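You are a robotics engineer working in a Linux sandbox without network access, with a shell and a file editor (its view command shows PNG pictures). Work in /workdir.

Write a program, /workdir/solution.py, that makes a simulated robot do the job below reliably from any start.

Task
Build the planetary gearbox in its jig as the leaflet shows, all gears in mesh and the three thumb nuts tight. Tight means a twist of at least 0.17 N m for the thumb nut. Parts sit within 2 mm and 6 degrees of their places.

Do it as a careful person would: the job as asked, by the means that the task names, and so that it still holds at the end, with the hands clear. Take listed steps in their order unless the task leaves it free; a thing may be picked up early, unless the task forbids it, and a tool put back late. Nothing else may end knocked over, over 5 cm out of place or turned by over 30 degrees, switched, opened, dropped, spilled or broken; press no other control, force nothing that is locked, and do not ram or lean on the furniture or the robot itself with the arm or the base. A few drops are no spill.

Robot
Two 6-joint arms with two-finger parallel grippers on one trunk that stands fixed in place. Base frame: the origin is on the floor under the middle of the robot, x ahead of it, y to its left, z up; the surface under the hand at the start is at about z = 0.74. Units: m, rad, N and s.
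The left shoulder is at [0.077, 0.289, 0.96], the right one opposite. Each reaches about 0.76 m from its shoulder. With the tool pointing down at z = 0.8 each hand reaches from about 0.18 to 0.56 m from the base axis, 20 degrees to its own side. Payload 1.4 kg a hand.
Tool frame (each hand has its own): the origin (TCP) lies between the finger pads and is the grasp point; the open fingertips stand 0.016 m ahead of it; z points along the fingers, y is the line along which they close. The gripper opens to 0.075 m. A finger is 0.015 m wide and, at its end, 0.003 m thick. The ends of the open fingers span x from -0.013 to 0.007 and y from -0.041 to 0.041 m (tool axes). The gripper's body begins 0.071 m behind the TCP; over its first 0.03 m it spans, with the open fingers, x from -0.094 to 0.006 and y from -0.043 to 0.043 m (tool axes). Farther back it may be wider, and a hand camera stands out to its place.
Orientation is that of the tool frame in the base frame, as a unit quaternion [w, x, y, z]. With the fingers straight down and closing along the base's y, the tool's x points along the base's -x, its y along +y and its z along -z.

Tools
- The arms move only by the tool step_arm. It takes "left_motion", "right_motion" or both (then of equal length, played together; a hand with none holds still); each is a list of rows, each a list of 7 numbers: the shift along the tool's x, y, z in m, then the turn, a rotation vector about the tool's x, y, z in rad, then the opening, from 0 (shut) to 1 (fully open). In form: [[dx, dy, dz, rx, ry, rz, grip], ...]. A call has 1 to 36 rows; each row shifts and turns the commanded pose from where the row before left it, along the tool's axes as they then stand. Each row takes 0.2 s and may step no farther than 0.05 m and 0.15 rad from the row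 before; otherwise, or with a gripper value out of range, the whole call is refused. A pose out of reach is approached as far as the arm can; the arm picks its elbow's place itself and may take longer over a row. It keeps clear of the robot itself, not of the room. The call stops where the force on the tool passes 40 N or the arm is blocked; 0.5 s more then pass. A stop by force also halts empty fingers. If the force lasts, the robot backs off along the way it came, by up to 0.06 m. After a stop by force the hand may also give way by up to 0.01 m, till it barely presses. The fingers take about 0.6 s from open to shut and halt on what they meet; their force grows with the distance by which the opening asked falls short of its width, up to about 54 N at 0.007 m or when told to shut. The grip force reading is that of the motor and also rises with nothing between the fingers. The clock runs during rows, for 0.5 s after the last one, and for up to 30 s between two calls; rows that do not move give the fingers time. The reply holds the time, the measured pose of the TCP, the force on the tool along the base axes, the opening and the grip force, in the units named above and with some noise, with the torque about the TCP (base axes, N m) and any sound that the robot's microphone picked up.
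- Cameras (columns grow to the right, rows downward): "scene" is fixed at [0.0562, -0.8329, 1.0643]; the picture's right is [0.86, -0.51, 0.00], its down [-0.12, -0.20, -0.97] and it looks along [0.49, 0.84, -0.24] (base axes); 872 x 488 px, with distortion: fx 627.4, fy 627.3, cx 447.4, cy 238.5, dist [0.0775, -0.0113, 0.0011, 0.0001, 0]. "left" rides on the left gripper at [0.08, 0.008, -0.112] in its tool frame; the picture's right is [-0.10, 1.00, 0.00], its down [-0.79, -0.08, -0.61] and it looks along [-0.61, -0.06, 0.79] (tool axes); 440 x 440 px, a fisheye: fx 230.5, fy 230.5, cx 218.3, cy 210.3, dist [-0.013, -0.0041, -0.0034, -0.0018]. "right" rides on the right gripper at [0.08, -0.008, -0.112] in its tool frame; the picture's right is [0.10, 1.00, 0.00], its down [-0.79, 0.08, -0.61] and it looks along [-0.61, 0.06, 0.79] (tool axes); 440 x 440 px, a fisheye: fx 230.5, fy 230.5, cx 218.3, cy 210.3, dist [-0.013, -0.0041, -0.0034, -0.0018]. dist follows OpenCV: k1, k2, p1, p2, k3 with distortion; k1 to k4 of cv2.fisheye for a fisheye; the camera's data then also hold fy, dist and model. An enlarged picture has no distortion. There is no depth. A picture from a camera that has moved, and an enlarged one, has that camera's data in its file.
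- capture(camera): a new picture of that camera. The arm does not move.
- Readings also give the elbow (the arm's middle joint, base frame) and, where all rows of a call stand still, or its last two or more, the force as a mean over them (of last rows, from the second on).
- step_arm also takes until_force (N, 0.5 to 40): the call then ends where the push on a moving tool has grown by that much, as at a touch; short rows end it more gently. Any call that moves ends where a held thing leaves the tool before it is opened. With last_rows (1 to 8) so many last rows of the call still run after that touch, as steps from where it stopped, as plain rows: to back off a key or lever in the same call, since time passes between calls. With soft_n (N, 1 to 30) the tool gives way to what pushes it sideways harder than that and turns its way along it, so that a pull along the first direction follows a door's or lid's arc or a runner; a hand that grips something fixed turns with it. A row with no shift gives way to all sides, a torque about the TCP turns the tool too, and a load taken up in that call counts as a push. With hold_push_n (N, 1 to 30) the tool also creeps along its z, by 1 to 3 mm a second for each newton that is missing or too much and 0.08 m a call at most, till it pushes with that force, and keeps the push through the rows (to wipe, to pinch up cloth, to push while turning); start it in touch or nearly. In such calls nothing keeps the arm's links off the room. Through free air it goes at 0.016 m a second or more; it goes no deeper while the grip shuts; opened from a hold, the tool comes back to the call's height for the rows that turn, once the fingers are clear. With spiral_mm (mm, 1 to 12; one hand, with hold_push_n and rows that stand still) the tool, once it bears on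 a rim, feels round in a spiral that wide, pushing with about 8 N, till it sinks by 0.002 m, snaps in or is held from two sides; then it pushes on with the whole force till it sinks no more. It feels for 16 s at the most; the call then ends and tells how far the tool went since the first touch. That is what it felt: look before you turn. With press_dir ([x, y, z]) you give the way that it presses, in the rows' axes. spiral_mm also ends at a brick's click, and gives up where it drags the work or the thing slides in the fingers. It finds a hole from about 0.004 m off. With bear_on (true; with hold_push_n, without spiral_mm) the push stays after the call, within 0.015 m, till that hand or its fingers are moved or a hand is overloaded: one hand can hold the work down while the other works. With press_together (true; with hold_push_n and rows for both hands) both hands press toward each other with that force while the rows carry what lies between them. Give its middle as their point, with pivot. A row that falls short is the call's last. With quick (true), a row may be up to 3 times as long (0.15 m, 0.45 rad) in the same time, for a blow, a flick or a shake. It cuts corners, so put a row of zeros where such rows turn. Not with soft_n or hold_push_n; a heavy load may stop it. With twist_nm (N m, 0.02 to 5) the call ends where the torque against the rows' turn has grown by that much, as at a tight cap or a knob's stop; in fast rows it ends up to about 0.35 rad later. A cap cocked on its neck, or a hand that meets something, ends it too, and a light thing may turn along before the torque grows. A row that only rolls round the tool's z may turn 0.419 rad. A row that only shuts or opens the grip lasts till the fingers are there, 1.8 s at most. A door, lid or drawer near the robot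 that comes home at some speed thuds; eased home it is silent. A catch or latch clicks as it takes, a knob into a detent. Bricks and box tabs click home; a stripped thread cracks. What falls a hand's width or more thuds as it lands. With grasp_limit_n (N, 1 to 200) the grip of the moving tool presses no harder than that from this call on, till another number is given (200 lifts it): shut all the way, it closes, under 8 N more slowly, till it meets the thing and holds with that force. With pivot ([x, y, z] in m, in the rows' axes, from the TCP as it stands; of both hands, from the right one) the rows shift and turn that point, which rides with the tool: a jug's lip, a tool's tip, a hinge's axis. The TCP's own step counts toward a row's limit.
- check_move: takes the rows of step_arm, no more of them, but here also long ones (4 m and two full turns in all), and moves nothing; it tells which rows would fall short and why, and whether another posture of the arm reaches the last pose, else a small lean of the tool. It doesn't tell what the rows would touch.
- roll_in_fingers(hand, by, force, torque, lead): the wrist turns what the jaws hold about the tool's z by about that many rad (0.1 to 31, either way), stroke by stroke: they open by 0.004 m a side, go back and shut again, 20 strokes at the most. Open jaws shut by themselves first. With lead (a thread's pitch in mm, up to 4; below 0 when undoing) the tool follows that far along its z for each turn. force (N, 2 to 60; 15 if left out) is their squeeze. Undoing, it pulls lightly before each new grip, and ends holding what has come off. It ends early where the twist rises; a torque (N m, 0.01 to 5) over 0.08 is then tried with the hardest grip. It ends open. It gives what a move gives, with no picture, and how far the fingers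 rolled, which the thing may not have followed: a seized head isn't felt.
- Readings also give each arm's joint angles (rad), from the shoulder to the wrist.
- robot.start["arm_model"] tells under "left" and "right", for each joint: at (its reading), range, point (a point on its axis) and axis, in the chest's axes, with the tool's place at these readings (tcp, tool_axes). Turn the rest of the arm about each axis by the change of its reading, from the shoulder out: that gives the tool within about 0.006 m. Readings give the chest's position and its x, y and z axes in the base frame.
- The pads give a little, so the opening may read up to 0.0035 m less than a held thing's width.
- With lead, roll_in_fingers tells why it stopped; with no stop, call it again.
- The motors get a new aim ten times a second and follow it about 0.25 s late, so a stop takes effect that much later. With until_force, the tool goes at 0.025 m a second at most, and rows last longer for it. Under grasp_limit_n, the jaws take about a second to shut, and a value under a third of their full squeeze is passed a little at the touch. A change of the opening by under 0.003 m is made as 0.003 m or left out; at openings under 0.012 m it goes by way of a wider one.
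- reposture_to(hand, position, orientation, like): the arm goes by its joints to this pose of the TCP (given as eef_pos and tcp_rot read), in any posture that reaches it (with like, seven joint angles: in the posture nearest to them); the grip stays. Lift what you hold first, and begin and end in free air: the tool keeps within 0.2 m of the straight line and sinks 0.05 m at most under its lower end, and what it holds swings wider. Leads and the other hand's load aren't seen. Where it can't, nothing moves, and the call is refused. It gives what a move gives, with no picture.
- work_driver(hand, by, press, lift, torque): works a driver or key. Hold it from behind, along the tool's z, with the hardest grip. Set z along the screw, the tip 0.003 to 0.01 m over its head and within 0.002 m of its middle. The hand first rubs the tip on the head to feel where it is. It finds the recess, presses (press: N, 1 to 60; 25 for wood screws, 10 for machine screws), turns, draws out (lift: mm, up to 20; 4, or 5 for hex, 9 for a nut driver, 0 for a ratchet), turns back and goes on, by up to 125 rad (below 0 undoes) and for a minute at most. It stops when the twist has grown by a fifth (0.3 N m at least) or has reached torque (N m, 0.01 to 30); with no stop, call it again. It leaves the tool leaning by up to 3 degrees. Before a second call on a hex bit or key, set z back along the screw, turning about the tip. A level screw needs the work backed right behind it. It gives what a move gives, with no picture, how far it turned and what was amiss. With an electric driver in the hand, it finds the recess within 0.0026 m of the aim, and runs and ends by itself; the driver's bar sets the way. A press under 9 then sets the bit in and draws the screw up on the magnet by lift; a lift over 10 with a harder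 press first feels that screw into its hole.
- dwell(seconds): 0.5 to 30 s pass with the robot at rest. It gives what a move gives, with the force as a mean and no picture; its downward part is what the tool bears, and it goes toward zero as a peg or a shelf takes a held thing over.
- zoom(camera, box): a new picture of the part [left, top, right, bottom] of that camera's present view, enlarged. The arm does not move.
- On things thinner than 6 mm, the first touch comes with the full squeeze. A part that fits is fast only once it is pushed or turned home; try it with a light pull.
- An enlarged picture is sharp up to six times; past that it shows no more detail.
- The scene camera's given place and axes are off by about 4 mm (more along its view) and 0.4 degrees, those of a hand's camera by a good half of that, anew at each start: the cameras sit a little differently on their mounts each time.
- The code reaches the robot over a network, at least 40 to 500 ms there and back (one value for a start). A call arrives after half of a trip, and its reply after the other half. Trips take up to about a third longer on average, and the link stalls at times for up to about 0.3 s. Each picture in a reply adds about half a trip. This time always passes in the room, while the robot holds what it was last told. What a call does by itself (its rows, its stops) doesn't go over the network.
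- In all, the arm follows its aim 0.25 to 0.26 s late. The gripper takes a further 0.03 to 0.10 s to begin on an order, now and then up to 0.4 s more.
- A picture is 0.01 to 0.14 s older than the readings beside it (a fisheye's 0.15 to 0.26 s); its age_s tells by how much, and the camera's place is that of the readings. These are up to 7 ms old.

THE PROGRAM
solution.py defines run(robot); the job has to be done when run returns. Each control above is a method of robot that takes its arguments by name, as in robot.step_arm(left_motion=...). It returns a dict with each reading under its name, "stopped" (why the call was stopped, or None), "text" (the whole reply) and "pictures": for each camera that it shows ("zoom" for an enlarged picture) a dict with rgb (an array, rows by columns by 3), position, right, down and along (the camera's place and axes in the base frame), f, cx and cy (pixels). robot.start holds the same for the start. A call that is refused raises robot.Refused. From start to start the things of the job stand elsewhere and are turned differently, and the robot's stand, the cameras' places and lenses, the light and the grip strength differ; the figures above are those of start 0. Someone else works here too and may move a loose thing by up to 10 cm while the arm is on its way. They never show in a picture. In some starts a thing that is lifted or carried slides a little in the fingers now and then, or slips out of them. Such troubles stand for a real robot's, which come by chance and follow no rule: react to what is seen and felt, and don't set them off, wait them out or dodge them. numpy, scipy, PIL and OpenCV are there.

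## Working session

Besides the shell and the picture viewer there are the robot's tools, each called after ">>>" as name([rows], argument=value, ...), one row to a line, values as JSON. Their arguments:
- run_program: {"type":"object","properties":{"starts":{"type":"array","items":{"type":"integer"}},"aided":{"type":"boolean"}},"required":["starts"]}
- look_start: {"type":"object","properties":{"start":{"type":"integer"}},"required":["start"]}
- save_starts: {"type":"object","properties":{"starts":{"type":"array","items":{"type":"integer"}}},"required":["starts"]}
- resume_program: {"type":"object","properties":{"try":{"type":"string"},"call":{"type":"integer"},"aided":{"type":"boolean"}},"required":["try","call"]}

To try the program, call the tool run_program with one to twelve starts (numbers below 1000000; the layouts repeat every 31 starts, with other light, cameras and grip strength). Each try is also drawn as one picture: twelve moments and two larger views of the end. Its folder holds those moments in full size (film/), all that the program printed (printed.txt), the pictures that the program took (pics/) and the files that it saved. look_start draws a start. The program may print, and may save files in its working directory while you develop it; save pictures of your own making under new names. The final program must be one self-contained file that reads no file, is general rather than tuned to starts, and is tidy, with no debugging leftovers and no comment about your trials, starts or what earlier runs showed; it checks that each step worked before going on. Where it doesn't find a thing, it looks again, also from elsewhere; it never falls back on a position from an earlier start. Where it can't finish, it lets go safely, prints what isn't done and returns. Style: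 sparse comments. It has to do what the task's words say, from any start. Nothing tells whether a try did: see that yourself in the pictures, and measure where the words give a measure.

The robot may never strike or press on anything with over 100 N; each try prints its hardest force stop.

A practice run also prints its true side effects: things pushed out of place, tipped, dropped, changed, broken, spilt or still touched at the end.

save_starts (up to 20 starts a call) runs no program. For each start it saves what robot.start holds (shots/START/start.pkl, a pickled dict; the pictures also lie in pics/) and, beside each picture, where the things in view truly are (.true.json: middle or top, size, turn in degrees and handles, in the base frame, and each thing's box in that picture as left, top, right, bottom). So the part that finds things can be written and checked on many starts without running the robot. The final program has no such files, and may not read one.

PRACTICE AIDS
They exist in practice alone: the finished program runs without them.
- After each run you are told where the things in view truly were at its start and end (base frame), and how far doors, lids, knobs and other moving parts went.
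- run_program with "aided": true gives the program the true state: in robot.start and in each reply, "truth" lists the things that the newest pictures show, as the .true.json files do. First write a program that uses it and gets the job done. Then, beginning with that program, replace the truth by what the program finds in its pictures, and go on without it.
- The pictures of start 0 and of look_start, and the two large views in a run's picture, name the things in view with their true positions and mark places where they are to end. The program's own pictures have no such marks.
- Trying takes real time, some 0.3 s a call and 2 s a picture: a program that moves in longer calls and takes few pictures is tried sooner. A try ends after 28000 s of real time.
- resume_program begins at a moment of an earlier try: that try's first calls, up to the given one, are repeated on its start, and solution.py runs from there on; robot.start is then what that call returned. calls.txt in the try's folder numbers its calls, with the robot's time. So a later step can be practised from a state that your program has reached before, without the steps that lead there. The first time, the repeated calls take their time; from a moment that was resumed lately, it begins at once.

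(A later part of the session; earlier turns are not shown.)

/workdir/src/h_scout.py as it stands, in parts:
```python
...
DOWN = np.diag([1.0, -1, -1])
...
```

View /workdir/dev/b.png

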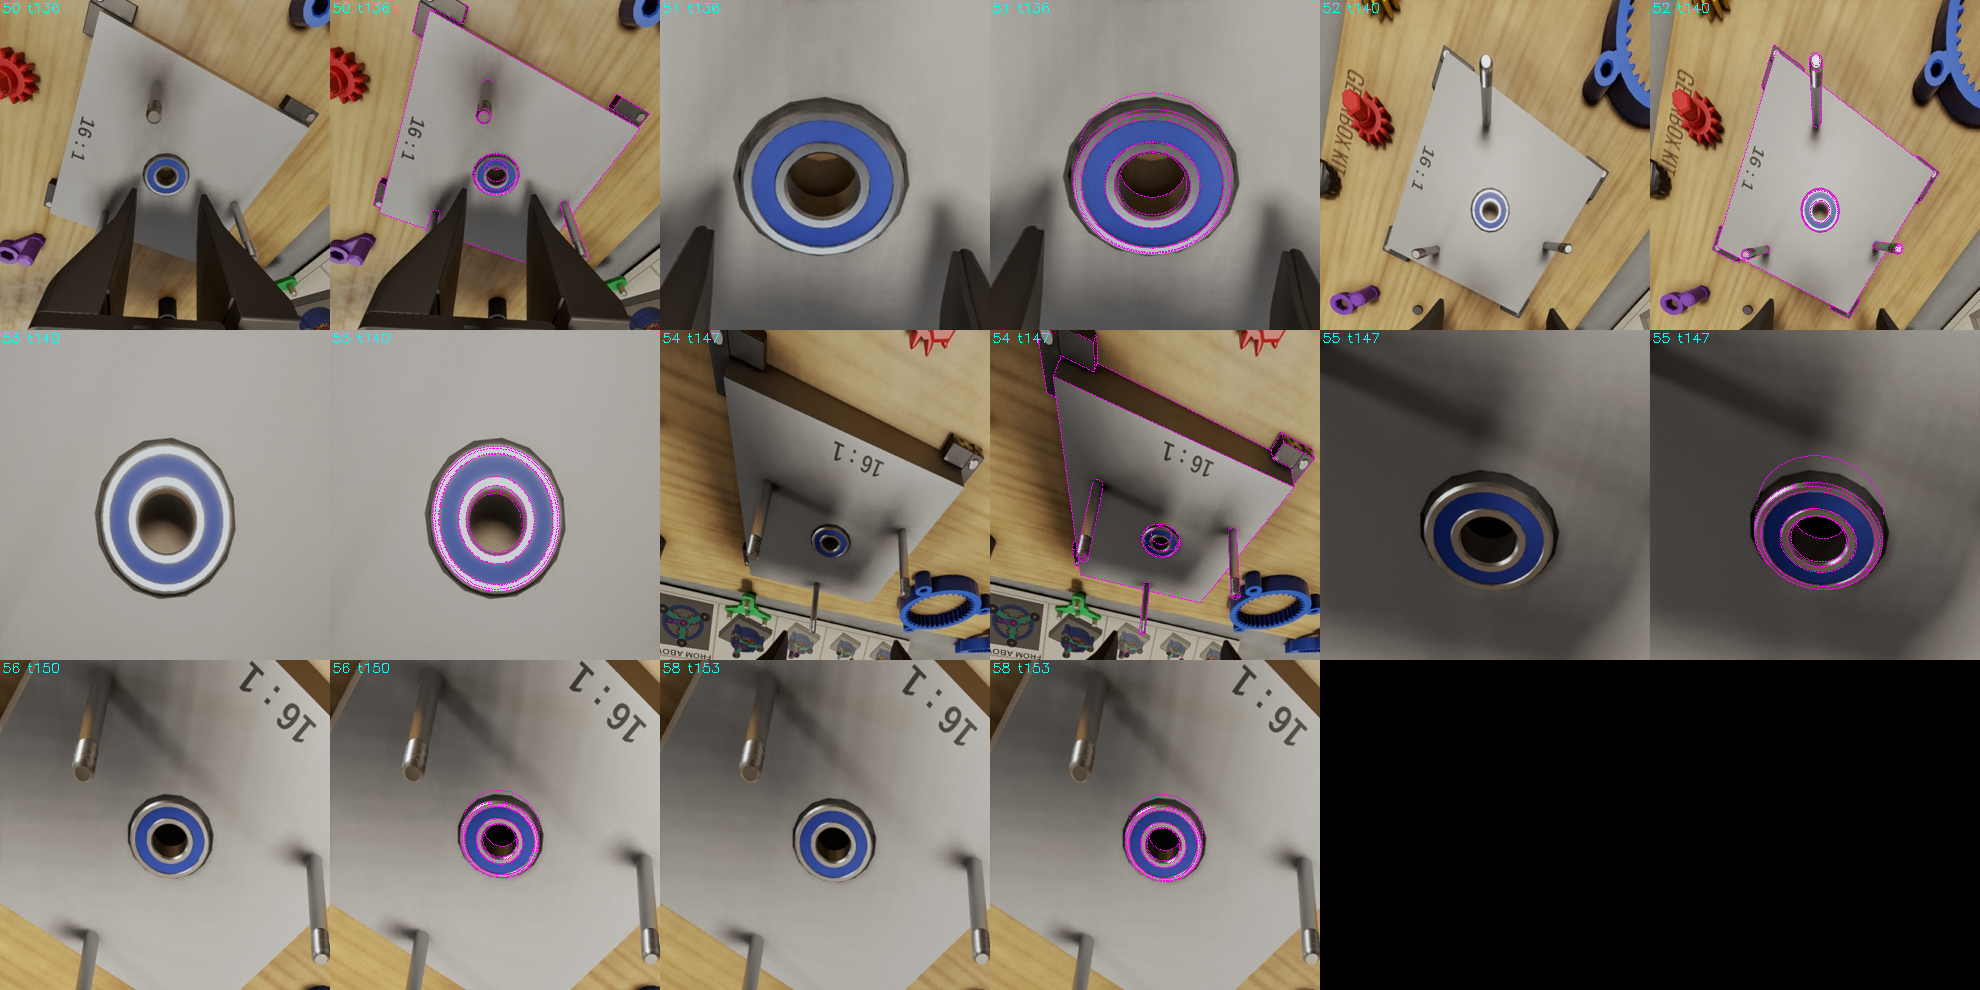

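View /workdir/dev/a.png

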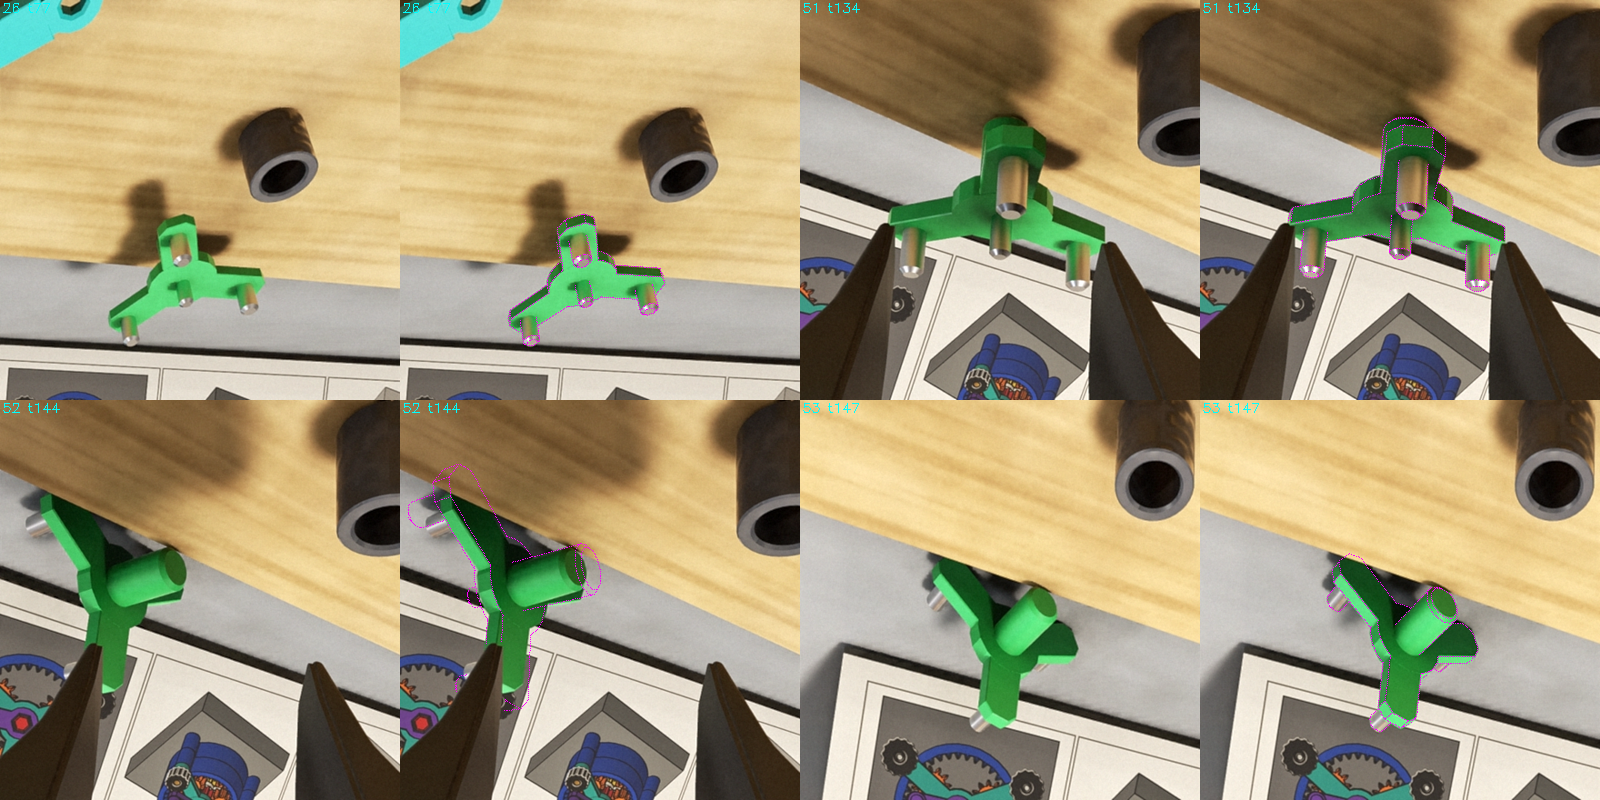

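```bash
cd /workdir && cat > dev/tr.sh <<'E'
#!/bin/bash
# condensed trace
grep -E "PICK|TROUBLE|WIGGLE|PLACED|STOP|SET DOWN|mesh error|lacking|TEXT|CRASH|END| no edge${2:+|$2}" /workdir/runs/$1/trace.txt | sed -E 's/^\[ *([0-9]+)\.[0-9] #([0-9]+) r([0-9]+)\]/\1 #\2/; s/ sight.*//' | cut -c1-${W:-150}
E
chmod +x dev/tr.sh; dev/tr.sh 016_start2; echo; dev/tr.sh 016_start5
```

```text
70 #43 identify v19 ring no edge 0.20 col 0.12 n 134 tilt 77 [-29.8 -300.7 -18.7] low 713.8
70 #47 identify v23 middle carrier no edge 0.25 col 0.04 n 170 tilt 80 [-35.1 -360.4 -17.8] low 731.1
83 #53 identify v28 thumb nut no edge 0.33 col 0.42 n 81 tilt 123 [82.7 -494.5 -22.5] low 741.6
83 #54 identify v29 thumb nut no edge 0.24 col 0.34 n 86 tilt 104 [74.6 -172.6 -24.2] low 740.2
117 #79 lacking []
117 #79 PICK bearing right lean 13 in part 14 tilt 1 w 28.00 slack 0.84
141 #93  WIGGLE 2.00 [-0.5 0.0 -2.2 0.4 0.2 0.5] F [-3.1 -2.5 1.9]
145 #97 PLACED bearing [0.3 0.0 -0.1 -0.2 0.2 -0.4]
145 #97 PICK output carrier right lean 14 in part 14 tilt 0 w 47.60 slack 0.81
163 #107 STOP stopped in row 3 (right hand): the force on the tool changed by as much as was asked; the commanded pose now lies on the row's lin
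167 #108  WIGGLE 2.00 [0.6 -0.8 -1.0 -0.1 -0.3 0.2] F [-3.5 -2.6 3.0]
168 #109 STOP stopped in row 3 (right hand): the force on the tool changed by as much as was asked; the commanded pose now lies on the row's lin
172 #110  WIGGLE 3.50 [0.4 0.3 -0.3 0.2 0.2 0.5] F [-2.1 -1.7 0.2]
177 #115 PLACED output carrier [0.6 -0.1 0.0 -0.1 -0.0 0.4]
177 #115 PICK middle sun right lean 7 in part 119 tilt 126 w 26.50 slack 0.76
189 #121 SET DOWN middle sun
199 #126 STOP stopped in row 4 (right hand): the force on the tool changed by as much as was asked; the commanded pose now lies on the row's lin
201 #128 PICK middle sun right lean 42 in part 49 tilt 91 w 26.50 slack 0.18
227 #143 PLACED middle sun [0.7 -0.1 1.8 -0.1 -0.2 3.1]
227 #143 PICK planet right lean 22 in part 21 tilt 1 w 26.50 slack 1.05
256 #161 PLACED planet [-0.1 -1.3 1.4 -0.3 -0.1 -0.2]
256 #161 PICK planet left lean 8 in part 7 tilt 1 w 26.50 slack 0.68
285 #179 PLACED planet [-0.5 0.0 1.8 -0.1 -0.2 0.1]
285 #179 PICK planet left lean 13 in part 14 tilt 1 w 26.50 slack 0.81
313 #198 PLACED planet [1.2 0.3 1.4 -0.0 0.1 0.4]
316 #202 mesh error -1.67
316 #202 PICK ring left lean 14 in part 14 tilt 0 w 10.20 slack 0.89
341 #218 PLACED ring [0.3 0.2 -0.0 0.1 0.1 -0.0]
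341 #218 PICK middle carrier right lean 14 in part 14 tilt 1 w 47.60 slack 0.99
359 #226 STOP stopped in row 7 (right hand): the held thing left the tool; the commanded pose is now the measured one
359 #226 TROUBLE the right arm was stopped on its way
359 #226 SET DOWN middle carrier
360 #227 TROUBLE the middle carrier is not where it was thought to be
362 #230 identify v96 middle carrier no edge 0.30 col 0.03 n 212 tilt 113 [-47.0 -76.7 -9.3] low 741.9
362 #231 identify v97 middle carrier no edge 0.30 col 0.00 n 205 tilt 115 [31.4 -65.6 -0.9] low 753.3
362 #232 identify v98 middle carrier no edge 0.31 col -0.01 n 177 tilt 114 [-9.2 -66.8 0.1] low 760.1
362 #233 PICK middle carrier right lean 20 in part 14 tilt 23 w 47.60 slack 0.65
392 #251 PLACED middle carrier [0.3 0.2 1.0 -0.2 -0.4 -0.1]
392 #251 PICK input sun right lean 35 in part 77 tilt 112 w 26.50 slack 0.48
406 #258 SET DOWN input sun
418 #263 STOP stopped in row 4 (right hand): the force on the tool changed by as much as was asked; the commanded pose now lies on the row's lin
421 #265 PICK input sun right lean 21 in part 21 tilt 0 w 26.50 slack 0.84
445 #280 PLACED input sun [-0.4 -0.9 1.7 -0.1 -0.7 -0.3]
445 #280 PICK planet right lean 29 in part 28 tilt 1 w 26.50 slack 0.69
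472 #299 PLACED planet [1.3 0.4 1.7 0.6 -0.2 0.4]
472 #299 PICK planet left lean 14 in part 14 tilt 0 w 26.50 slack 0.60
497 #311 STOP stopped in row 4 (left hand): the force on the tool changed by as much as was asked; the commanded pose now lies on the row's line
501 #312  WIGGLE 2.00 [0.8 0.9 -2.0 0.2 -0.1 0.5] F [2.0 -1.6 5.0]
505 #316 PLACED planet [2.5 1.7 2.2 0.0 -0.1 0.3]
505 #316 PICK planet right lean 20 in part 35 tilt 43 w 26.50 slack 0.34
517 #319  NOT PICKED width 56.6 [-1.7 -1.0 27.3 1.4 -3.4 1.6] [-0.5 0.6 1.9]
517 #319 PICK planet right lean 33 in part 28 tilt 39 w 26.50 slack 0.57
550 #344 PLACED planet [-1.6 0.6 1.5 -0.2 0.1 1.7]
553 #348 mesh error -12.83
573 #358 mesh error 8.07
590 #370 mesh error 8.51
604 #380 mesh error 10.52
618 #389 mesh error 3.37
618 #389 PICK ring left lean 14 in part 14 tilt 0 w 10.20 slack 0.91
632 #396 STOP stopped in row 10 (left hand): the held thing left the tool; the commanded pose is now the measured one
632 #396 TROUBLE the left arm was stopped on its way
632 #396 SET DOWN ring
633 #397 TROUBLE the ring is not where it was thought to be
640 #404 mesh error 3.70
640 #404 PICK ring left lean 15 in part 14 tilt 1 w 10.20 slack 0.90
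669 #423 PLACED ring [0.7 -0.5 -0.1 -0.0 -0.1 -0.1]
669 #423 PICK spider right lean 14 in part 14 tilt 0 w 14.00 slack 0.81
701 #443 PLACED spider [0.3 -0.1 0.6 -0.3 0.3 0.3]
701 #443 PICK crank right lean 21 in part 21 tilt 1 w 21.00 slack 0.74
732 #463 PLACED crank [0.9 0.1 1.1 1.5 -1.1 1.0]
732 #463 END cpu 87.07

62 #42 identify v19 ring no edge 0.52 col -0.00 n 173 tilt 72 [-119.9 -209.1 -35.3] low 697.3
103 #75 lacking []
103 #75 PICK bearing left lean 34 in part 35 tilt 2 w 28.00 slack 0.51
129 #93 PLACED bearing [-0.0 -0.1 0.1 0.4 0.4 -2.0]
129 #93 PICK output carrier right lean 42 in part 42 tilt 0 w 47.60 slack 0.46
158 #109 PLACED output carrier [-0.4 -0.1 0.2 0.1 -0.1 0.1]
158 #109 PICK middle sun right lean 49 in part 77 tilt 126 w 26.50 slack 0.21
169 #114 SET DOWN middle sun
181 #119 STOP stopped in row 4 (right hand): the force on the tool changed by as much as was asked; the commanded pose now lies on the row's lin
184 #121 PICK middle sun left lean 35 in part 35 tilt 0 w 26.50 slack 0.70
212 #136 STOP stopped in row 3 (left hand): the force on the tool changed by as much as was asked; the commanded pose now lies on the row's line
216 #137  WIGGLE 2.00 [2.4 -0.4 -1.8 -0.0 -0.4 0.5] F [-3.5 1.7 -0.1]
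221 #143 PLACED middle sun [0.0 0.0 0.9 -0.2 -0.1 0.7]
221 #143 PICK planet left lean 19 in part 42 tilt 57 w 26.50 slack 1.00
248 #159 PLACED planet [0.7 -1.4 0.8 -0.4 -0.3 0.2]
248 #159 PICK planet left lean 41 in part 42 tilt 1 w 26.50 slack 1.05
273 #175 PLACED planet [0.1 -0.6 0.4 -0.3 -0.6 0.5]
273 #175 PICK planet left lean 28 in part 28 tilt 0 w 26.50 slack 1.13
295 #188 STOP stopped in row 3 (left hand): the force on the tool changed by as much as was asked; the commanded pose now lies on the row's line
299 #189  WIGGLE 2.00 [2.9 -1.7 -0.6 -0.8 -0.5 0.6] F [-1.0 1.0 3.2]
301 #190 STOP stopped in row 2 (left hand): the force on the tool changed by as much as was asked; the commanded pose now lies on the row's line
304 #191  WIGGLE 3.50 [-0.0 2.9 -2.8 0.9 0.0 0.1] F [-4.7 1.7 0.9]
308 #195 PLACED planet [0.2 2.2 1.3 -0.3 -0.3 3.4]
311 #199 mesh error 8.83
326 #210 mesh error 8.20
341 #221 mesh error 5.52
341 #221 PICK ring left lean 28 in part 28 tilt 0 w 10.20 slack 0.54
367 #239 PLACED ring [0.4 -0.2 -0.4 0.1 0.0 -0.3]
367 #239 PICK middle carrier right lean 35 in part 35 tilt 1 w 47.60 slack 1.13
398 #259 PLACED middle carrier [-0.5 0.2 1.3 0.5 -0.6 -0.0]
398 #259 PICK input sun left lean 35 in part 35 tilt 0 w 26.50 slack 1.06
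423 #272 STOP stopped in row 3 (left hand): the force on the tool changed by as much as was asked; the commanded pose now lies on the row's line
427 #273  WIGGLE 2.00 [2.6 -1.1 -1.6 -0.6 -0.6 0.5] F [3.8 -0.8 2.7]
431 #278 PLACED input sun [-0.7 0.2 1.1 -0.1 -0.1 -0.1]
431 #278 PICK planet left lean 27 in part 28 tilt 1 w 26.50 slack 0.99
452 #289 STOP stopped in row 3 (left hand): the force on the tool changed by as much as was asked; the commanded pose now lies on the row's line
456 #290  WIGGLE 2.00 [0.6 -0.4 -2.0 -0.1 -0.1 0.3] F [0.1 0.8 -1.0]
460 #295 PLACED planet [-0.3 -0.3 2.0 -0.1 0.1 0.3]
460 #295 PICK planet left lean 35 in part 35 tilt 1 w 26.50 slack 1.23
482 #308 STOP stopped in row 4 (left hand): the force on the tool changed by as much as was asked; the commanded pose now lies on the row's line
486 #309  WIGGLE 2.00 [0.4 0.6 -1.0 -0.3 -0.1 0.8] F [4.3 -3.6 1.8]
491 #312  WIGGLE 2.00 [3.8 -0.6 1.4 -0.5 -0.9 0.8] F [4.2 -1.8 3.8]
497 #315  WIGGLE 3.50 [3.4 -0.5 1.2 -0.3 -1.2 0.8] F [5.6 -2.2 3.6]
501 #321 TROUBLE the planet cannot be put in as it is held
501 #321 SET DOWN planet
512 #326 STOP stopped in row 3 (left hand): the force on the tool changed by as much as was asked; the commanded pose now lies on the row's line
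515 #328 PICK planet left lean 35 in part 35 tilt 0 w 26.50 slack 0.97
537 #343 STOP stopped in row 1 (left hand): the force on the tool changed by as much as was asked; the commanded pose now lies on the row's line
541 #344  WIGGLE 2.00 [1.2 -1.7 -1.7 -0.7 -0.3 0.5] F [3.2 -2.7 2.6]
546 #350 PLACED planet [0.6 -3.2 1.7 0.0 0.4 -1.3]
546 #350 PICK planet left lean 16 in part 42 tilt 58 w 26.50 slack 0.86
558 #357 SET DOWN planet
568 #362 STOP stopped in row 3 (left hand): the force on the tool changed by as much as was asked; the commanded pose now lies on the row's line
571 #364 PICK planet right lean 35 in part 35 tilt 1 w 26.50 slack 0.79
602 #384 PLACED planet [0.1 -1.4 1.8 0.3 -0.2 -0.4]
605 #388 mesh error -0.96
605 #388 PICK ring left lean 43 in part 42 tilt 2 w 10.20 slack 0.61
616 #391 identify v142 ring no edge 0.31 col 0.37 n 153 tilt 29 [125.4 291.9 -27.6] low 721.2
616 #391 TROUBLE the ring is not where it was thought to be
622 #398 mesh error -0.29
622 #398 PICK ring left lean 35 in part 35 tilt 0 w 10.20 slack 0.87
646 #414 PLACED ring [-0.4 0.5 0.2 0.2 0.4 0.2]
646 #414 PICK spider right lean 43 in part 42 tilt 1 w 14.00 slack 0.45
661 #421 TROUBLE a pose is out of reach
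661 #421 SET DOWN spider
672 #426 STOP stopped in row 4 (right hand): the force on the tool changed by as much as was asked; the commanded pose now lies on the row's lin
675 #428 PICK spider left lean 28 in part 28 tilt 0 w 14.00 slack 1.00
704 #444 PLACED spider [0.0 0.0 0.7 0.1 0.2 0.1]
704 #444 PICK crank right lean 43 in part 42 tilt 1 w 21.00 slack 0.82
741 #467 PLACED crank [0.9 0.8 0.6 -0.1 -0.9 -0.1]
741 #467 END cpu 83.72
```

```bash
cd /workdir && dev/tr.sh 016_start9; echo; dev/tr.sh 016_start24
```

```text
57 #45 identify v22 middle carrier no edge 0.43 col -0.16 n 225 tilt 92 [-109.8 -349.0 -23.8] low 725.2
77 #62 identify v35 ring no edge 0.40 col 0.02 n 296 tilt 75 [-133.0 114.2 -9.4] low 718.5
95 #76 lacking []
95 #76 PICK bearing right lean 26 in part 28 tilt 3 w 28.00 slack 1.04
120 #93 PLACED bearing [-0.3 -0.0 0.3 -0.4 0.5 0.2]
120 #93 PICK output carrier right lean 43 in part 98 tilt 55 w 12.00 slack 0.38
130 #100 STOP stopped in row 1 (right hand): the force on the tool changed by as much as was asked; the commanded pose now lies on the row's lin
132 #101 SET DOWN output carrier
141 #106 STOP stopped in row 4 (right hand): the force on the tool changed by as much as was asked; the commanded pose now lies on the row's lin
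143 #108 PICK output carrier right lean 13 in part 42 tilt 55 w 12.00 slack 0.55
167 #125 PLACED output carrier [-0.3 -0.1 0.1 0.1 0.0 -0.0]
167 #125 PICK middle sun right lean 9 in part 35 tilt 44 w 26.50 slack 1.03
178 #131 SET DOWN middle sun
190 #136 STOP stopped in row 4 (right hand): the force on the tool changed by as much as was asked; the commanded pose now lies on the row's lin
192 #138 PICK middle sun right lean 28 in part 28 tilt 0 w 26.50 slack 1.08
213 #152 STOP stopped in row 3 (right hand): the force on the tool changed by as much as was asked; the commanded pose now lies on the row's lin
217 #153  WIGGLE 2.00 [1.1 0.2 -3.5 0.4 -0.2 0.6] F [1.0 0.4 -0.4]
221 #158 PLACED middle sun [-0.2 -0.3 1.1 -0.0 -0.2 0.3]
221 #158 PICK planet right lean 28 in part 28 tilt 1 w 26.50 slack 1.15
238 #169 STOP stopped in row 4 (right hand): the force on the tool changed by as much as was asked; the commanded pose now lies on the row's lin
242 #170  WIGGLE 2.00 [-2.1 -1.0 -2.2 -0.0 0.3 -0.1] F [-3.1 -1.3 0.9]
243 #171 STOP stopped in row 3 (right hand): the force on the tool changed by as much as was asked; the commanded pose now lies on the row's lin
247 #172  WIGGLE 2.00 [-1.6 -0.8 -0.5 -0.3 0.6 -0.2] F [1.9 1.0 5.1]
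248 #173 STOP stopped in row 2 (right hand): the force on the tool changed by as much as was asked; the commanded pose now lies on the row's lin
252 #174  WIGGLE 3.50 [-1.6 -1.0 -1.3 0.3 0.2 0.4] F [-4.1 -2.5 3.4]
253 #175 STOP stopped in row 2 (right hand): the force on the tool changed by as much as was asked; the commanded pose now lies on the row's lin
263 #187 PLACED planet [-1.1 0.3 1.1 -0.0 -0.5 -0.2]
263 #187 PICK planet right lean 35 in part 35 tilt 0 w 26.50 slack 0.80
284 #201 STOP stopped in row 4 (right hand): the force on the tool changed by as much as was asked; the commanded pose now lies on the row's lin
288 #202  WIGGLE 2.00 [-3.4 -1.3 -4.9 -0.2 1.0 0.2] F [6.3 2.2 -0.8]
292 #207 PLACED planet [-1.9 -1.3 1.2 -0.5 0.1 0.1]
292 #207 PICK planet right lean 42 in part 42 tilt 0 w 26.50 slack 0.81
316 #225 PLACED planet [-0.1 -1.1 1.0 -0.0 0.0 -0.1]
320 #229 mesh error -11.15
335 #241 mesh error 11.05
351 #251 mesh error 14.31
366 #260 mesh error 8.91
381 #272 mesh error 9.44
394 #282 mesh error -7.21
407 #287 PICK ring left lean 39 in part 49 tilt 12 w 10.20 slack 0.65
435 #302 STOP stopped in row 6 (left hand): the force on the tool changed by as much as was asked; the commanded pose now lies on the row's line
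438 #303  WIGGLE 2.00 [0.5 -0.4 0.5 0.2 -0.1 0.3] F [-0.4 0.3 0.3]
443 #308 PLACED ring [-0.4 -0.6 -0.1 0.3 0.0 -0.0]
443 #308 PICK middle carrier right lean 28 in part 28 tilt 0 w 47.60 slack 1.14
470 #323 STOP stopped in row 4 (right hand): the force on the tool changed by as much as was asked; the commanded pose now lies on the row's lin
473 #324  WIGGLE 2.00 [0.9 2.1 -0.2 1.0 0.1 0.9] F [2.7 -0.5 2.6]
479 #327  WIGGLE 2.00 [1.8 2.7 1.2 0.8 -0.4 0.8] F [2.4 0.5 4.2]
484 #330  WIGGLE 3.50 [1.6 1.9 1.3 0.6 -0.2 0.7] F [2.2 -0.4 5.1]
495 #343 PLACED middle carrier [0.5 0.4 1.1 0.4 -0.4 0.1]
495 #343 PICK input sun right lean 35 in part 35 tilt 0 w 26.50 slack 1.00
514 #357 STOP stopped in row 2 (right hand): the force on the tool changed by as much as was asked; the commanded pose now lies on the row's lin
518 #358  WIGGLE 2.00 [-0.5 1.1 -2.2 0.5 -0.2 0.7] F [-3.3 -1.8 0.7]
521 #363 PLACED input sun [-0.3 -0.4 1.4 0.2 -0.4 0.3]
521 #363 PICK planet left lean 5 in part 42 tilt 41 w 26.50 slack 0.66
530 #366  NOT PICKED width 56.6 [-0.4 1.4 28.8 -3.4 -2.2 -1.3] [-4.5 0.1 0.4]
530 #366 PICK planet left lean 23 in part 42 tilt 38 w 26.50 slack 1.05
533 #368  NOT PICKED width 56.6 [-0.4 -2.2 22.1 0.5 1.0 0.6] [2.7 0.0 -0.2]
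533 #368 PICK planet left lean 5 in part 42 tilt 38 w 26.50 slack 0.63
557 #386 STOP stopped in row 4 (left hand): the force on the tool changed by as much as was asked; the commanded pose now lies on the row's line
561 #387  WIGGLE 2.00 [-0.3 0.5 -6.7 -0.2 0.1 0.1] F [3.3 -3.6 -0.5]
563 #389 STOP stopped in row 1 (left hand): the force on the tool changed by as much as was asked; the commanded pose now lies on the row's line
566 #392 PLACED planet [0.3 0.5 1.5 -0.2 -0.4 0.4]
566 #392 PICK planet right lean 48 in part 49 tilt 1 w 26.50 slack 0.56
593 #407 STOP stopped in row 4 (right hand): the force on the tool changed by as much as was asked; the commanded pose now lies on the row's lin
597 #408  WIGGLE 2.00 [3.9 3.5 0.3 0.9 -1.3 1.1] F [2.4 1.5 1.4]
603 #412  WIGGLE 2.00 [5.8 4.1 2.4 1.4 -1.7 1.2] F [3.3 0.3 3.3]
610 #416  WIGGLE 3.50 [5.5 3.6 3.0 1.2 -1.8 1.2] F [4.6 0.0 2.1]
626 #432  WIGGLE 2.00 [1.0 2.5 1.0 1.2 -0.1 0.1] F [3.1 -0.3 3.9]
632 #436  WIGGLE 3.50 [1.0 2.4 0.7 0.9 -0.1 0.2] F [2.2 0.1 2.6]
638 #442 PLACED planet [-0.0 0.0 1.4 0.3 -0.3 1.2]
638 #442 PICK planet left lean 55 in part 56 tilt 1 w 26.50 slack 0.61
647 #445  NOT PICKED width 56.8 [-2.3 -0.7 29.5 1.3 -0.4 0.3] [-1.3 0.3 0.6]
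647 #445 PICK planet left lean 48 in part 49 tilt 1 w 26.50 slack 0.74
677 #465 PLACED planet [0.5 2.1 1.3 0.2 -0.2 1.6]
681 #469 mesh error -8.39
702 #480 mesh error 7.34
718 #491 mesh error -3.25
718 #491 PICK ring left lean 49 in part 49 tilt 0 w 10.20 slack 0.50
745 #506 STOP stopped in row 5 (left hand): the force on the tool changed by as much as was asked; the commanded pose now lies on the row's line
749 #507  WIGGLE 2.00 [3.1 1.0 0.7 0.1 -0.4 0.9] F [1.9 0.0 0.9]
751 #508 STOP stopped in row 4 (left hand): the force on the tool changed by as much as was asked; the commanded pose now lies on the row's line
754 #509  WIGGLE 3.50 [3.8 0.7 -1.9 0.1 -0.3 1.5] F [1.1 -0.1 1.9]
756 #510 STOP stopped in row 4 (left hand): the force on the tool changed by as much as was asked; the commanded pose now lies on the row's line
759 #511  WIGGLE 2.00 [4.1 0.9 0.0 0.2 -0.5 1.3] F [0.0 -1.3 2.3]
761 #512 STOP stopped in row 3 (left hand): the force on the tool changed by as much as was asked; the commanded pose now lies on the row's line
764 #513  WIGGLE 3.50 [3.9 -0.1 0.9 -0.1 -1.2 0.4] F [5.6 -3.2 2.0]
766 #514 STOP stopped in row 4 (left hand): the force on the tool changed by as much as was asked; the commanded pose now lies on the row's line
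776 #525 STOP stopped in row 4 (left hand): the force on the tool changed by as much as was asked; the commanded pose now lies on the row's line
780 #526  WIGGLE 2.00 [3.6 0.7 0.0 0.6 -0.9 0.6] F [0.5 0.0 0.9]
781 #527 STOP stopped in row 4 (left hand): the force on the tool changed by as much as was asked; the commanded pose now lies on the row's line
785 #528  WIGGLE 3.50 [3.4 1.0 0.0 -0.2 -0.9 0.6] F [3.3 -2.1 1.1]
786 #529 STOP stopped in row 3 (left hand): the force on the tool changed by as much as was asked; the commanded pose now lies on the row's line
799 #543 PLACED ring [-0.7 0.5 -0.4 0.4 1.0 0.3]
799 #543 PICK spider right lean 35 in part 35 tilt 0 w 14.00 slack 0.56
827 #558 STOP stopped in row 4 (right hand): the force on the tool changed by as much as was asked; the commanded pose now lies on the row's lin
830 #559  WIGGLE 2.00 [0.1 -1.0 -5.7 -0.4 -0.3 0.1] F [3.6 0.6 -0.3]
834 #563 PLACED spider [-0.1 -0.5 0.8 -0.1 0.0 -0.1]
834 #563 PICK crank right lean 14 in part 35 tilt 21 w 21.00 slack 0.64
860 #579 PLACED crank [0.7 0.1 0.5 0.1 -2.0 0.1]
860 #579 END cpu 95.72

73 #47 identify v23 middle carrier no edge 0.19 col 0.42 n 208 tilt 73 [-220.2 -248.4 -14.3] low 737.1
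73 #48 identify v24 middle carrier no edge 0.06 col 0.41 n 298 tilt 92 [-212.4 -187.6 -7.2] low 748.9
96 #59 identify v32 ring no edge 0.45 col 0.01 n 214 tilt 79 [-142.9 -117.8 -35.2] low 687.0
96 #62 identify v35 thumb nut no edge 0.35 col 0.34 n 137 tilt 102 [-144.9 -190.5 -12.3] low 752.2
117 #76 identify v45 thumb nut no edge 0.41 col 0.31 n 165 tilt 86 [3.0 356.4 -24.3] low 741.4
117 #77 identify v46 thumb nut no edge 0.36 col 0.38 n 139 tilt 85 [37.9 355.3 -12.8] low 752.6
122 #81 identify v49 thumb nut no edge 0.29 col 0.36 n 94 tilt 95 [-70.9 355.2 -11.1] low 754.2
122 #82 identify v50 thumb nut no edge 0.26 col 0.33 n 119 tilt 94 [-123.6 356.5 -24.9] low 740.3
122 #83 identify v51 thumb nut no edge 0.32 col 0.30 n 126 tilt 86 [-133.3 356.6 -12.8] low 752.6
131 #87 identify v53 thumb nut no edge 0.24 col 0.33 n 110 tilt 82 [-4.2 -373.9 -20.9] low 744.7
137 #92 identify v56 thumb nut no edge 0.37 col 0.53 n 102 tilt 61 [9.3 -66.2 -9.3] low 756.3
137 #93 identify v57 thumb nut no edge 0.36 col 0.42 n 120 tilt 62 [38.1 -65.9 -9.9] low 755.8
137 #94 identify v58 thumb nut no edge 0.35 col 0.68 n 123 tilt 55 [67.2 -156.1 -14.4] low 751.6
137 #95 identify v59 thumb nut no edge 0.34 col 0.64 n 151 tilt 59 [53.0 -70.7 -11.6] low 754.1
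137 #96 identify v60 thumb nut no edge 0.36 col 0.46 n 82 tilt 64 [6.6 -66.3 -9.8] low 755.7
137 #97 identify v61 thumb nut no edge 0.36 col 0.36 n 92 tilt 132 [105.9 -151.0 -9.7] low 754.7
144 #100 identify v63 thumb nut no edge 0.34 col 0.39 n 94 tilt 61 [-68.7 -65.0 -11.1] low 754.6
144 #101 identify v64 thumb nut no edge 0.33 col 0.42 n 80 tilt 64 [9.8 -63.2 -12.1] low 753.3
144 #102 identify v65 thumb nut no edge 0.38 col 0.60 n 85 tilt 123 [51.6 -68.4 -8.9] low 755.2
144 #103 identify v66 thumb nut no edge 0.32 col 0.54 n 66 tilt 64 [-19.7 -63.3 -12.3] low 753.1
144 #104 identify v67 thumb nut no edge 0.36 col 0.67 n 70 tilt 66 [-41.3 -64.3 -11.2] low 754.3
144 #105 identify v68 thumb nut no edge 0.39 col 0.20 n 105 tilt 3 [-124.7 -361.3 -14.3] low 755.9
144 #106 identify v69 thumb nut no edge 0.30 col 0.33 n 96 tilt 107 [-143.3 -275.3 -22.4] low 741.8
144 #107 lacking []
144 #107 PICK bearing right lean 34 in part 21 tilt 47 w 28.00 slack 0.30
178 #124 PLACED bearing [-0.2 -0.0 0.4 -0.6 0.2 6.9]
178 #124 PICK output carrier right lean 35 in part 91 tilt 56 w 12.00 slack 0.77
189 #130 SET DOWN output carrier
200 #135 STOP stopped in row 4 (right hand): the force on the tool changed by as much as was asked; the commanded pose now lies on the row's lin
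202 #137 PICK output carrier right lean 21 in part 35 tilt 56 w 47.60 slack 0.58
225 #150 STOP stopped in row 5 (right hand): the force on the tool changed by as much as was asked; the commanded pose now lies on the row's lin
229 #151  WIGGLE 2.00 [2.1 1.6 -1.3 0.5 -0.5 0.4] F [-2.9 -1.0 1.4]
230 #152 STOP stopped in row 2 (right hand): the force on the tool changed by as much as was asked; the commanded pose now lies on the row's lin
234 #153  WIGGLE 3.50 [2.6 2.2 -0.8 0.6 -0.8 0.4] F [-2.3 -1.4 0.6]
235 #154 STOP stopped in row 2 (right hand): the force on the tool changed by as much as was asked; the commanded pose now lies on the row's lin
252 #167  WIGGLE 2.00 [4.2 2.5 -2.2 0.8 -0.8 0.7] F [0.2 0.1 1.0]
262 #177 MISPLACED output carrier [1.9 0.7 10.0 -20.2 31.4 -2.2]
262 #177 PICK output carrier left lean 40 in part 42 tilt 37 w 47.60 slack 0.55
288 #191 STOP stopped in row 4 (left hand): the force on the tool changed by as much as was asked; the commanded pose now lies on the row's line
292 #192  WIGGLE 2.00 [1.9 -0.3 0.7 -0.0 -0.8 0.4] F [0.0 0.8 2.1]
294 #193 STOP stopped in row 4 (left hand): the force on the tool changed by as much as was asked; the commanded pose now lies on the row's line
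298 #194  WIGGLE 3.50 [3.0 -0.2 -0.9 -0.0 -1.0 0.3] F [3.3 -1.0 2.3]
299 #195 STOP stopped in row 3 (left hand): the force on the tool changed by as much as was asked; the commanded pose now lies on the row's line
307 #203 STOP stopped in row 3 (left hand): the force on the tool changed by as much as was asked; the commanded pose now lies on the row's line
311 #204  WIGGLE 2.00 [2.7 -0.5 -1.0 0.0 -1.1 0.5] F [-3.2 2.1 1.6]
313 #205 STOP stopped in row 4 (left hand): the force on the tool changed by as much as was asked; the commanded pose now lies on the row's line
317 #206  WIGGLE 2.00 [4.5 -1.0 0.3 -0.3 -1.1 0.4] F [-2.5 0.8 1.0]
318 #207 STOP stopped in row 3 (left hand): the force on the tool changed by as much as was asked; the commanded pose now lies on the row's line
322 #208  WIGGLE 3.50 [4.2 -1.4 -0.2 -0.0 -1.1 0.2] F [-2.3 2.3 0.9]
323 #209 STOP stopped in row 3 (left hand): the force on the tool changed by as much as was asked; the commanded pose now lies on the row's line
332 #217 STOP stopped in row 3 (left hand): the force on the tool changed by as much as was asked; the commanded pose now lies on the row's line
336 #218  WIGGLE 2.00 [-0.1 1.4 -5.3 0.3 0.1 0.3] F [2.4 -1.8 -0.5]
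340 #223 PLACED output carrier [-0.0 -0.7 0.1 0.1 0.1 -0.1]
340 #223 PICK middle sun right lean 28 in part 28 tilt 1 w 26.50 slack 0.86
367 #236 STOP stopped in row 3 (right hand): the force on the tool changed by as much as was asked; the commanded pose now lies on the row's lin
370 #237  WIGGLE 2.00 [1.3 0.9 -2.8 0.4 -0.1 0.8] F [0.5 0.3 0.6]
375 #242 PLACED middle sun [-0.5 -0.6 1.0 -0.3 0.2 -0.2]
375 #242 PICK planet right lean 21 in part 21 tilt 1 w 26.50 slack 1.14
402 #260 PLACED planet [-1.0 0.9 1.3 -0.1 -0.5 -0.4]
402 #260 PICK planet right lean 19 in part 28 tilt 38 w 26.50 slack 0.33
429 #273 STOP stopped in row 4 (right hand): the force on the tool changed by as much as was asked; the commanded pose now lies on the row's lin
433 #274  WIGGLE 2.00 [2.1 3.1 -1.2 1.0 -0.6 0.7] F [2.7 0.5 4.9]
434 #275 STOP stopped in row 2 (right hand): the force on the tool changed by as much as was asked; the commanded pose now lies on the row's lin
438 #276  WIGGLE 2.00 [3.2 4.0 -0.3 1.1 -0.9 0.5] F [2.5 0.5 4.8]
439 #277 STOP stopped in row 2 (right hand): the force on the tool changed by as much as was asked; the commanded pose now lies on the row's lin
443 #278  WIGGLE 3.50 [2.7 4.4 -0.2 1.1 -0.7 0.6] F [3.2 1.3 3.7]
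445 #279 STOP stopped in row 2 (right hand): the force on the tool changed by as much as was asked; the commanded pose now lies on the row's lin
462 #297 PLACED planet [0.7 -0.6 0.6 0.2 0.1 0.6]
462 #297 PICK planet left lean 35 in part 35 tilt 0 w 26.50 slack 0.87
475 #302 STOP stopped in row 4 (left hand): the force on the tool changed by as much as was asked; the commanded pose now lies on the row's line
477 #303  NOT PICKED width 36.7 [-2.5 -0.4 27.2 0.1 0.5 0.0] [-0.9 1.4 -0.6]
477 #303 PICK planet left lean 35 in part 35 tilt 0 w 26.50 slack 0.72
504 #323 PLACED planet [0.4 0.7 1.3 0.1 -0.2 0.1]
507 #327 mesh error 3.48
507 #327 PICK ring left lean 42 in part 42 tilt 0 w 10.20 slack 1.10
537 #346 PLACED ring [0.1 -0.7 -0.0 -0.1 0.1 -0.4]
537 #346 PICK middle carrier right lean 20 in part 21 tilt 1 w 47.60 slack 1.04
563 #360 STOP stopped in row 1 (right hand): the force on the tool changed by as much as was asked; the commanded pose now lies on the row's lin
565 #363 PLACED middle carrier [0.6 -0.2 1.2 0.2 -0.3 0.3]
565 #363 PICK input sun left lean 42 in part 70 tilt 112 w 26.50 slack 0.19
578 #366  NOT PICKED width 56.3 [-0.1 -6.9 37.6 -1.5 0.6 -0.3] [-0.4 6.3 0.2]
578 #366 PICK input sun left lean 49 in part 63 tilt 112 w 26.50 slack 0.23
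586 #368  NOT PICKED width 56.3 [2.0 1.9 26.0 1.1 0.7 -0.7] [0.9 -5.1 -0.5]
586 #368 PICK input sun right lean 42 in part 70 tilt 112 w 26.50 slack 0.09
602 #374 SET DOWN input sun
615 #380 STOP stopped in row 4 (right hand): the force on the tool changed by as much as was asked; the commanded pose now lies on the row's lin
618 #382 PICK input sun right lean 20 in part 21 tilt 1 w 26.50 slack 0.90
644 #399 PLACED input sun [0.5 0.3 1.0 -0.1 -0.2 2.3]
644 #399 PICK planet left lean 27 in part 28 tilt 1 w 26.50 slack 0.73
680 #421 PLACED planet [0.8 0.6 1.6 -0.3 -0.5 -0.0]
680 #421 PICK planet left lean 35 in part 35 tilt 0 w 26.50 slack 0.93
706 #435 STOP stopped in row 4 (left hand): the force on the tool changed by as much as was asked; the commanded pose now lies on the row's line
710 #436  WIGGLE 2.00 [1.9 -1.7 -3.4 0.0 -0.7 0.3] F [3.0 -3.1 1.1]
714 #441 PLACED planet [-0.5 -2.7 1.7 -0.1 0.0 -0.5]
714 #441 PICK planet left lean 36 in part 54 tilt 90 w 26.50 slack 0.33
726 #447 SET DOWN planet
738 #452 STOP stopped in row 3 (left hand): the force on the tool changed by as much as was asked; the commanded pose now lies on the row's line
740 #454 PICK planet right lean 21 in part 21 tilt 0 w 26.50 slack 1.12
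767 #468 STOP stopped in row 4 (right hand): the force on the tool changed by as much as was asked; the commanded pose now lies on the row's lin
771 #469  WIGGLE 2.00 [-1.2 0.8 -6.4 0.0 0.5 0.5] F [4.6 2.1 0.0]
773 #470 STOP stopped in row 2 (right hand): the force on the tool changed by as much as was asked; the commanded pose now lies on the row's lin
776 #471  WIGGLE 2.00 [1.0 0.9 -0.9 0.1 -0.2 0.5] F [2.7 -0.2 5.6]
779 #474 STOP stopped in row 1 (right hand): the force on the tool changed by as much as was asked; the commanded pose now lies on the row's lin
783 #475  WIGGLE 3.50 [-0.4 0.8 -1.2 0.2 0.2 0.3] F [2.3 0.8 4.9]
787 #479 PLACED planet [1.5 -0.4 2.4 0.4 -0.2 0.4]
790 #483 mesh error -10.13
808 #495 mesh error -4.78
808 #495 PICK ring left lean 39 in part 49 tilt 12 w 10.20 slack 0.47
818 #498  NOT PICKED width 39.9 [-10.7 -18.3 38.0 -1.5 0.2 -3.3] [-5.2 -0.3 0.7]
822 #502 mesh error -4.76
822 #502 PICK ring left lean 38 in part 49 tilt 11 w 10.20 slack 0.51
846 #516 PLACED ring [-0.3 0.6 -0.3 0.3 0.6 0.4]
846 #516 PICK spider right lean 21 in part 21 tilt 0 w 14.00 slack 0.63
881 #537 PLACED spider [0.7 -0.5 0.8 -0.1 0.3 0.1]
881 #537 PICK crank right lean 27 in part 28 tilt 1 w 21.00 slack 0.96
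903 #549 STOP stopped in row 3 (right hand): the force on the tool changed by as much as was asked; the commanded pose now lies on the row's lin
907 #550  WIGGLE 2.00 [3.6 1.3 -1.0 0.3 -0.8 0.0] F [-2.4 -1.9 1.1]
909 #551 STOP stopped in row 2 (right hand): the force on the tool changed by as much as was asked; the commanded pose now lies on the row's lin
912 #552  WIGGLE 3.50 [1.5 1.3 -1.7 0.4 0.1 0.3] F [2.1 0.7 1.3]
917 #557 PLACED crank [0.6 0.3 0.8 -0.7 1.3 -0.4]
917 #557 END cpu 109.27
```

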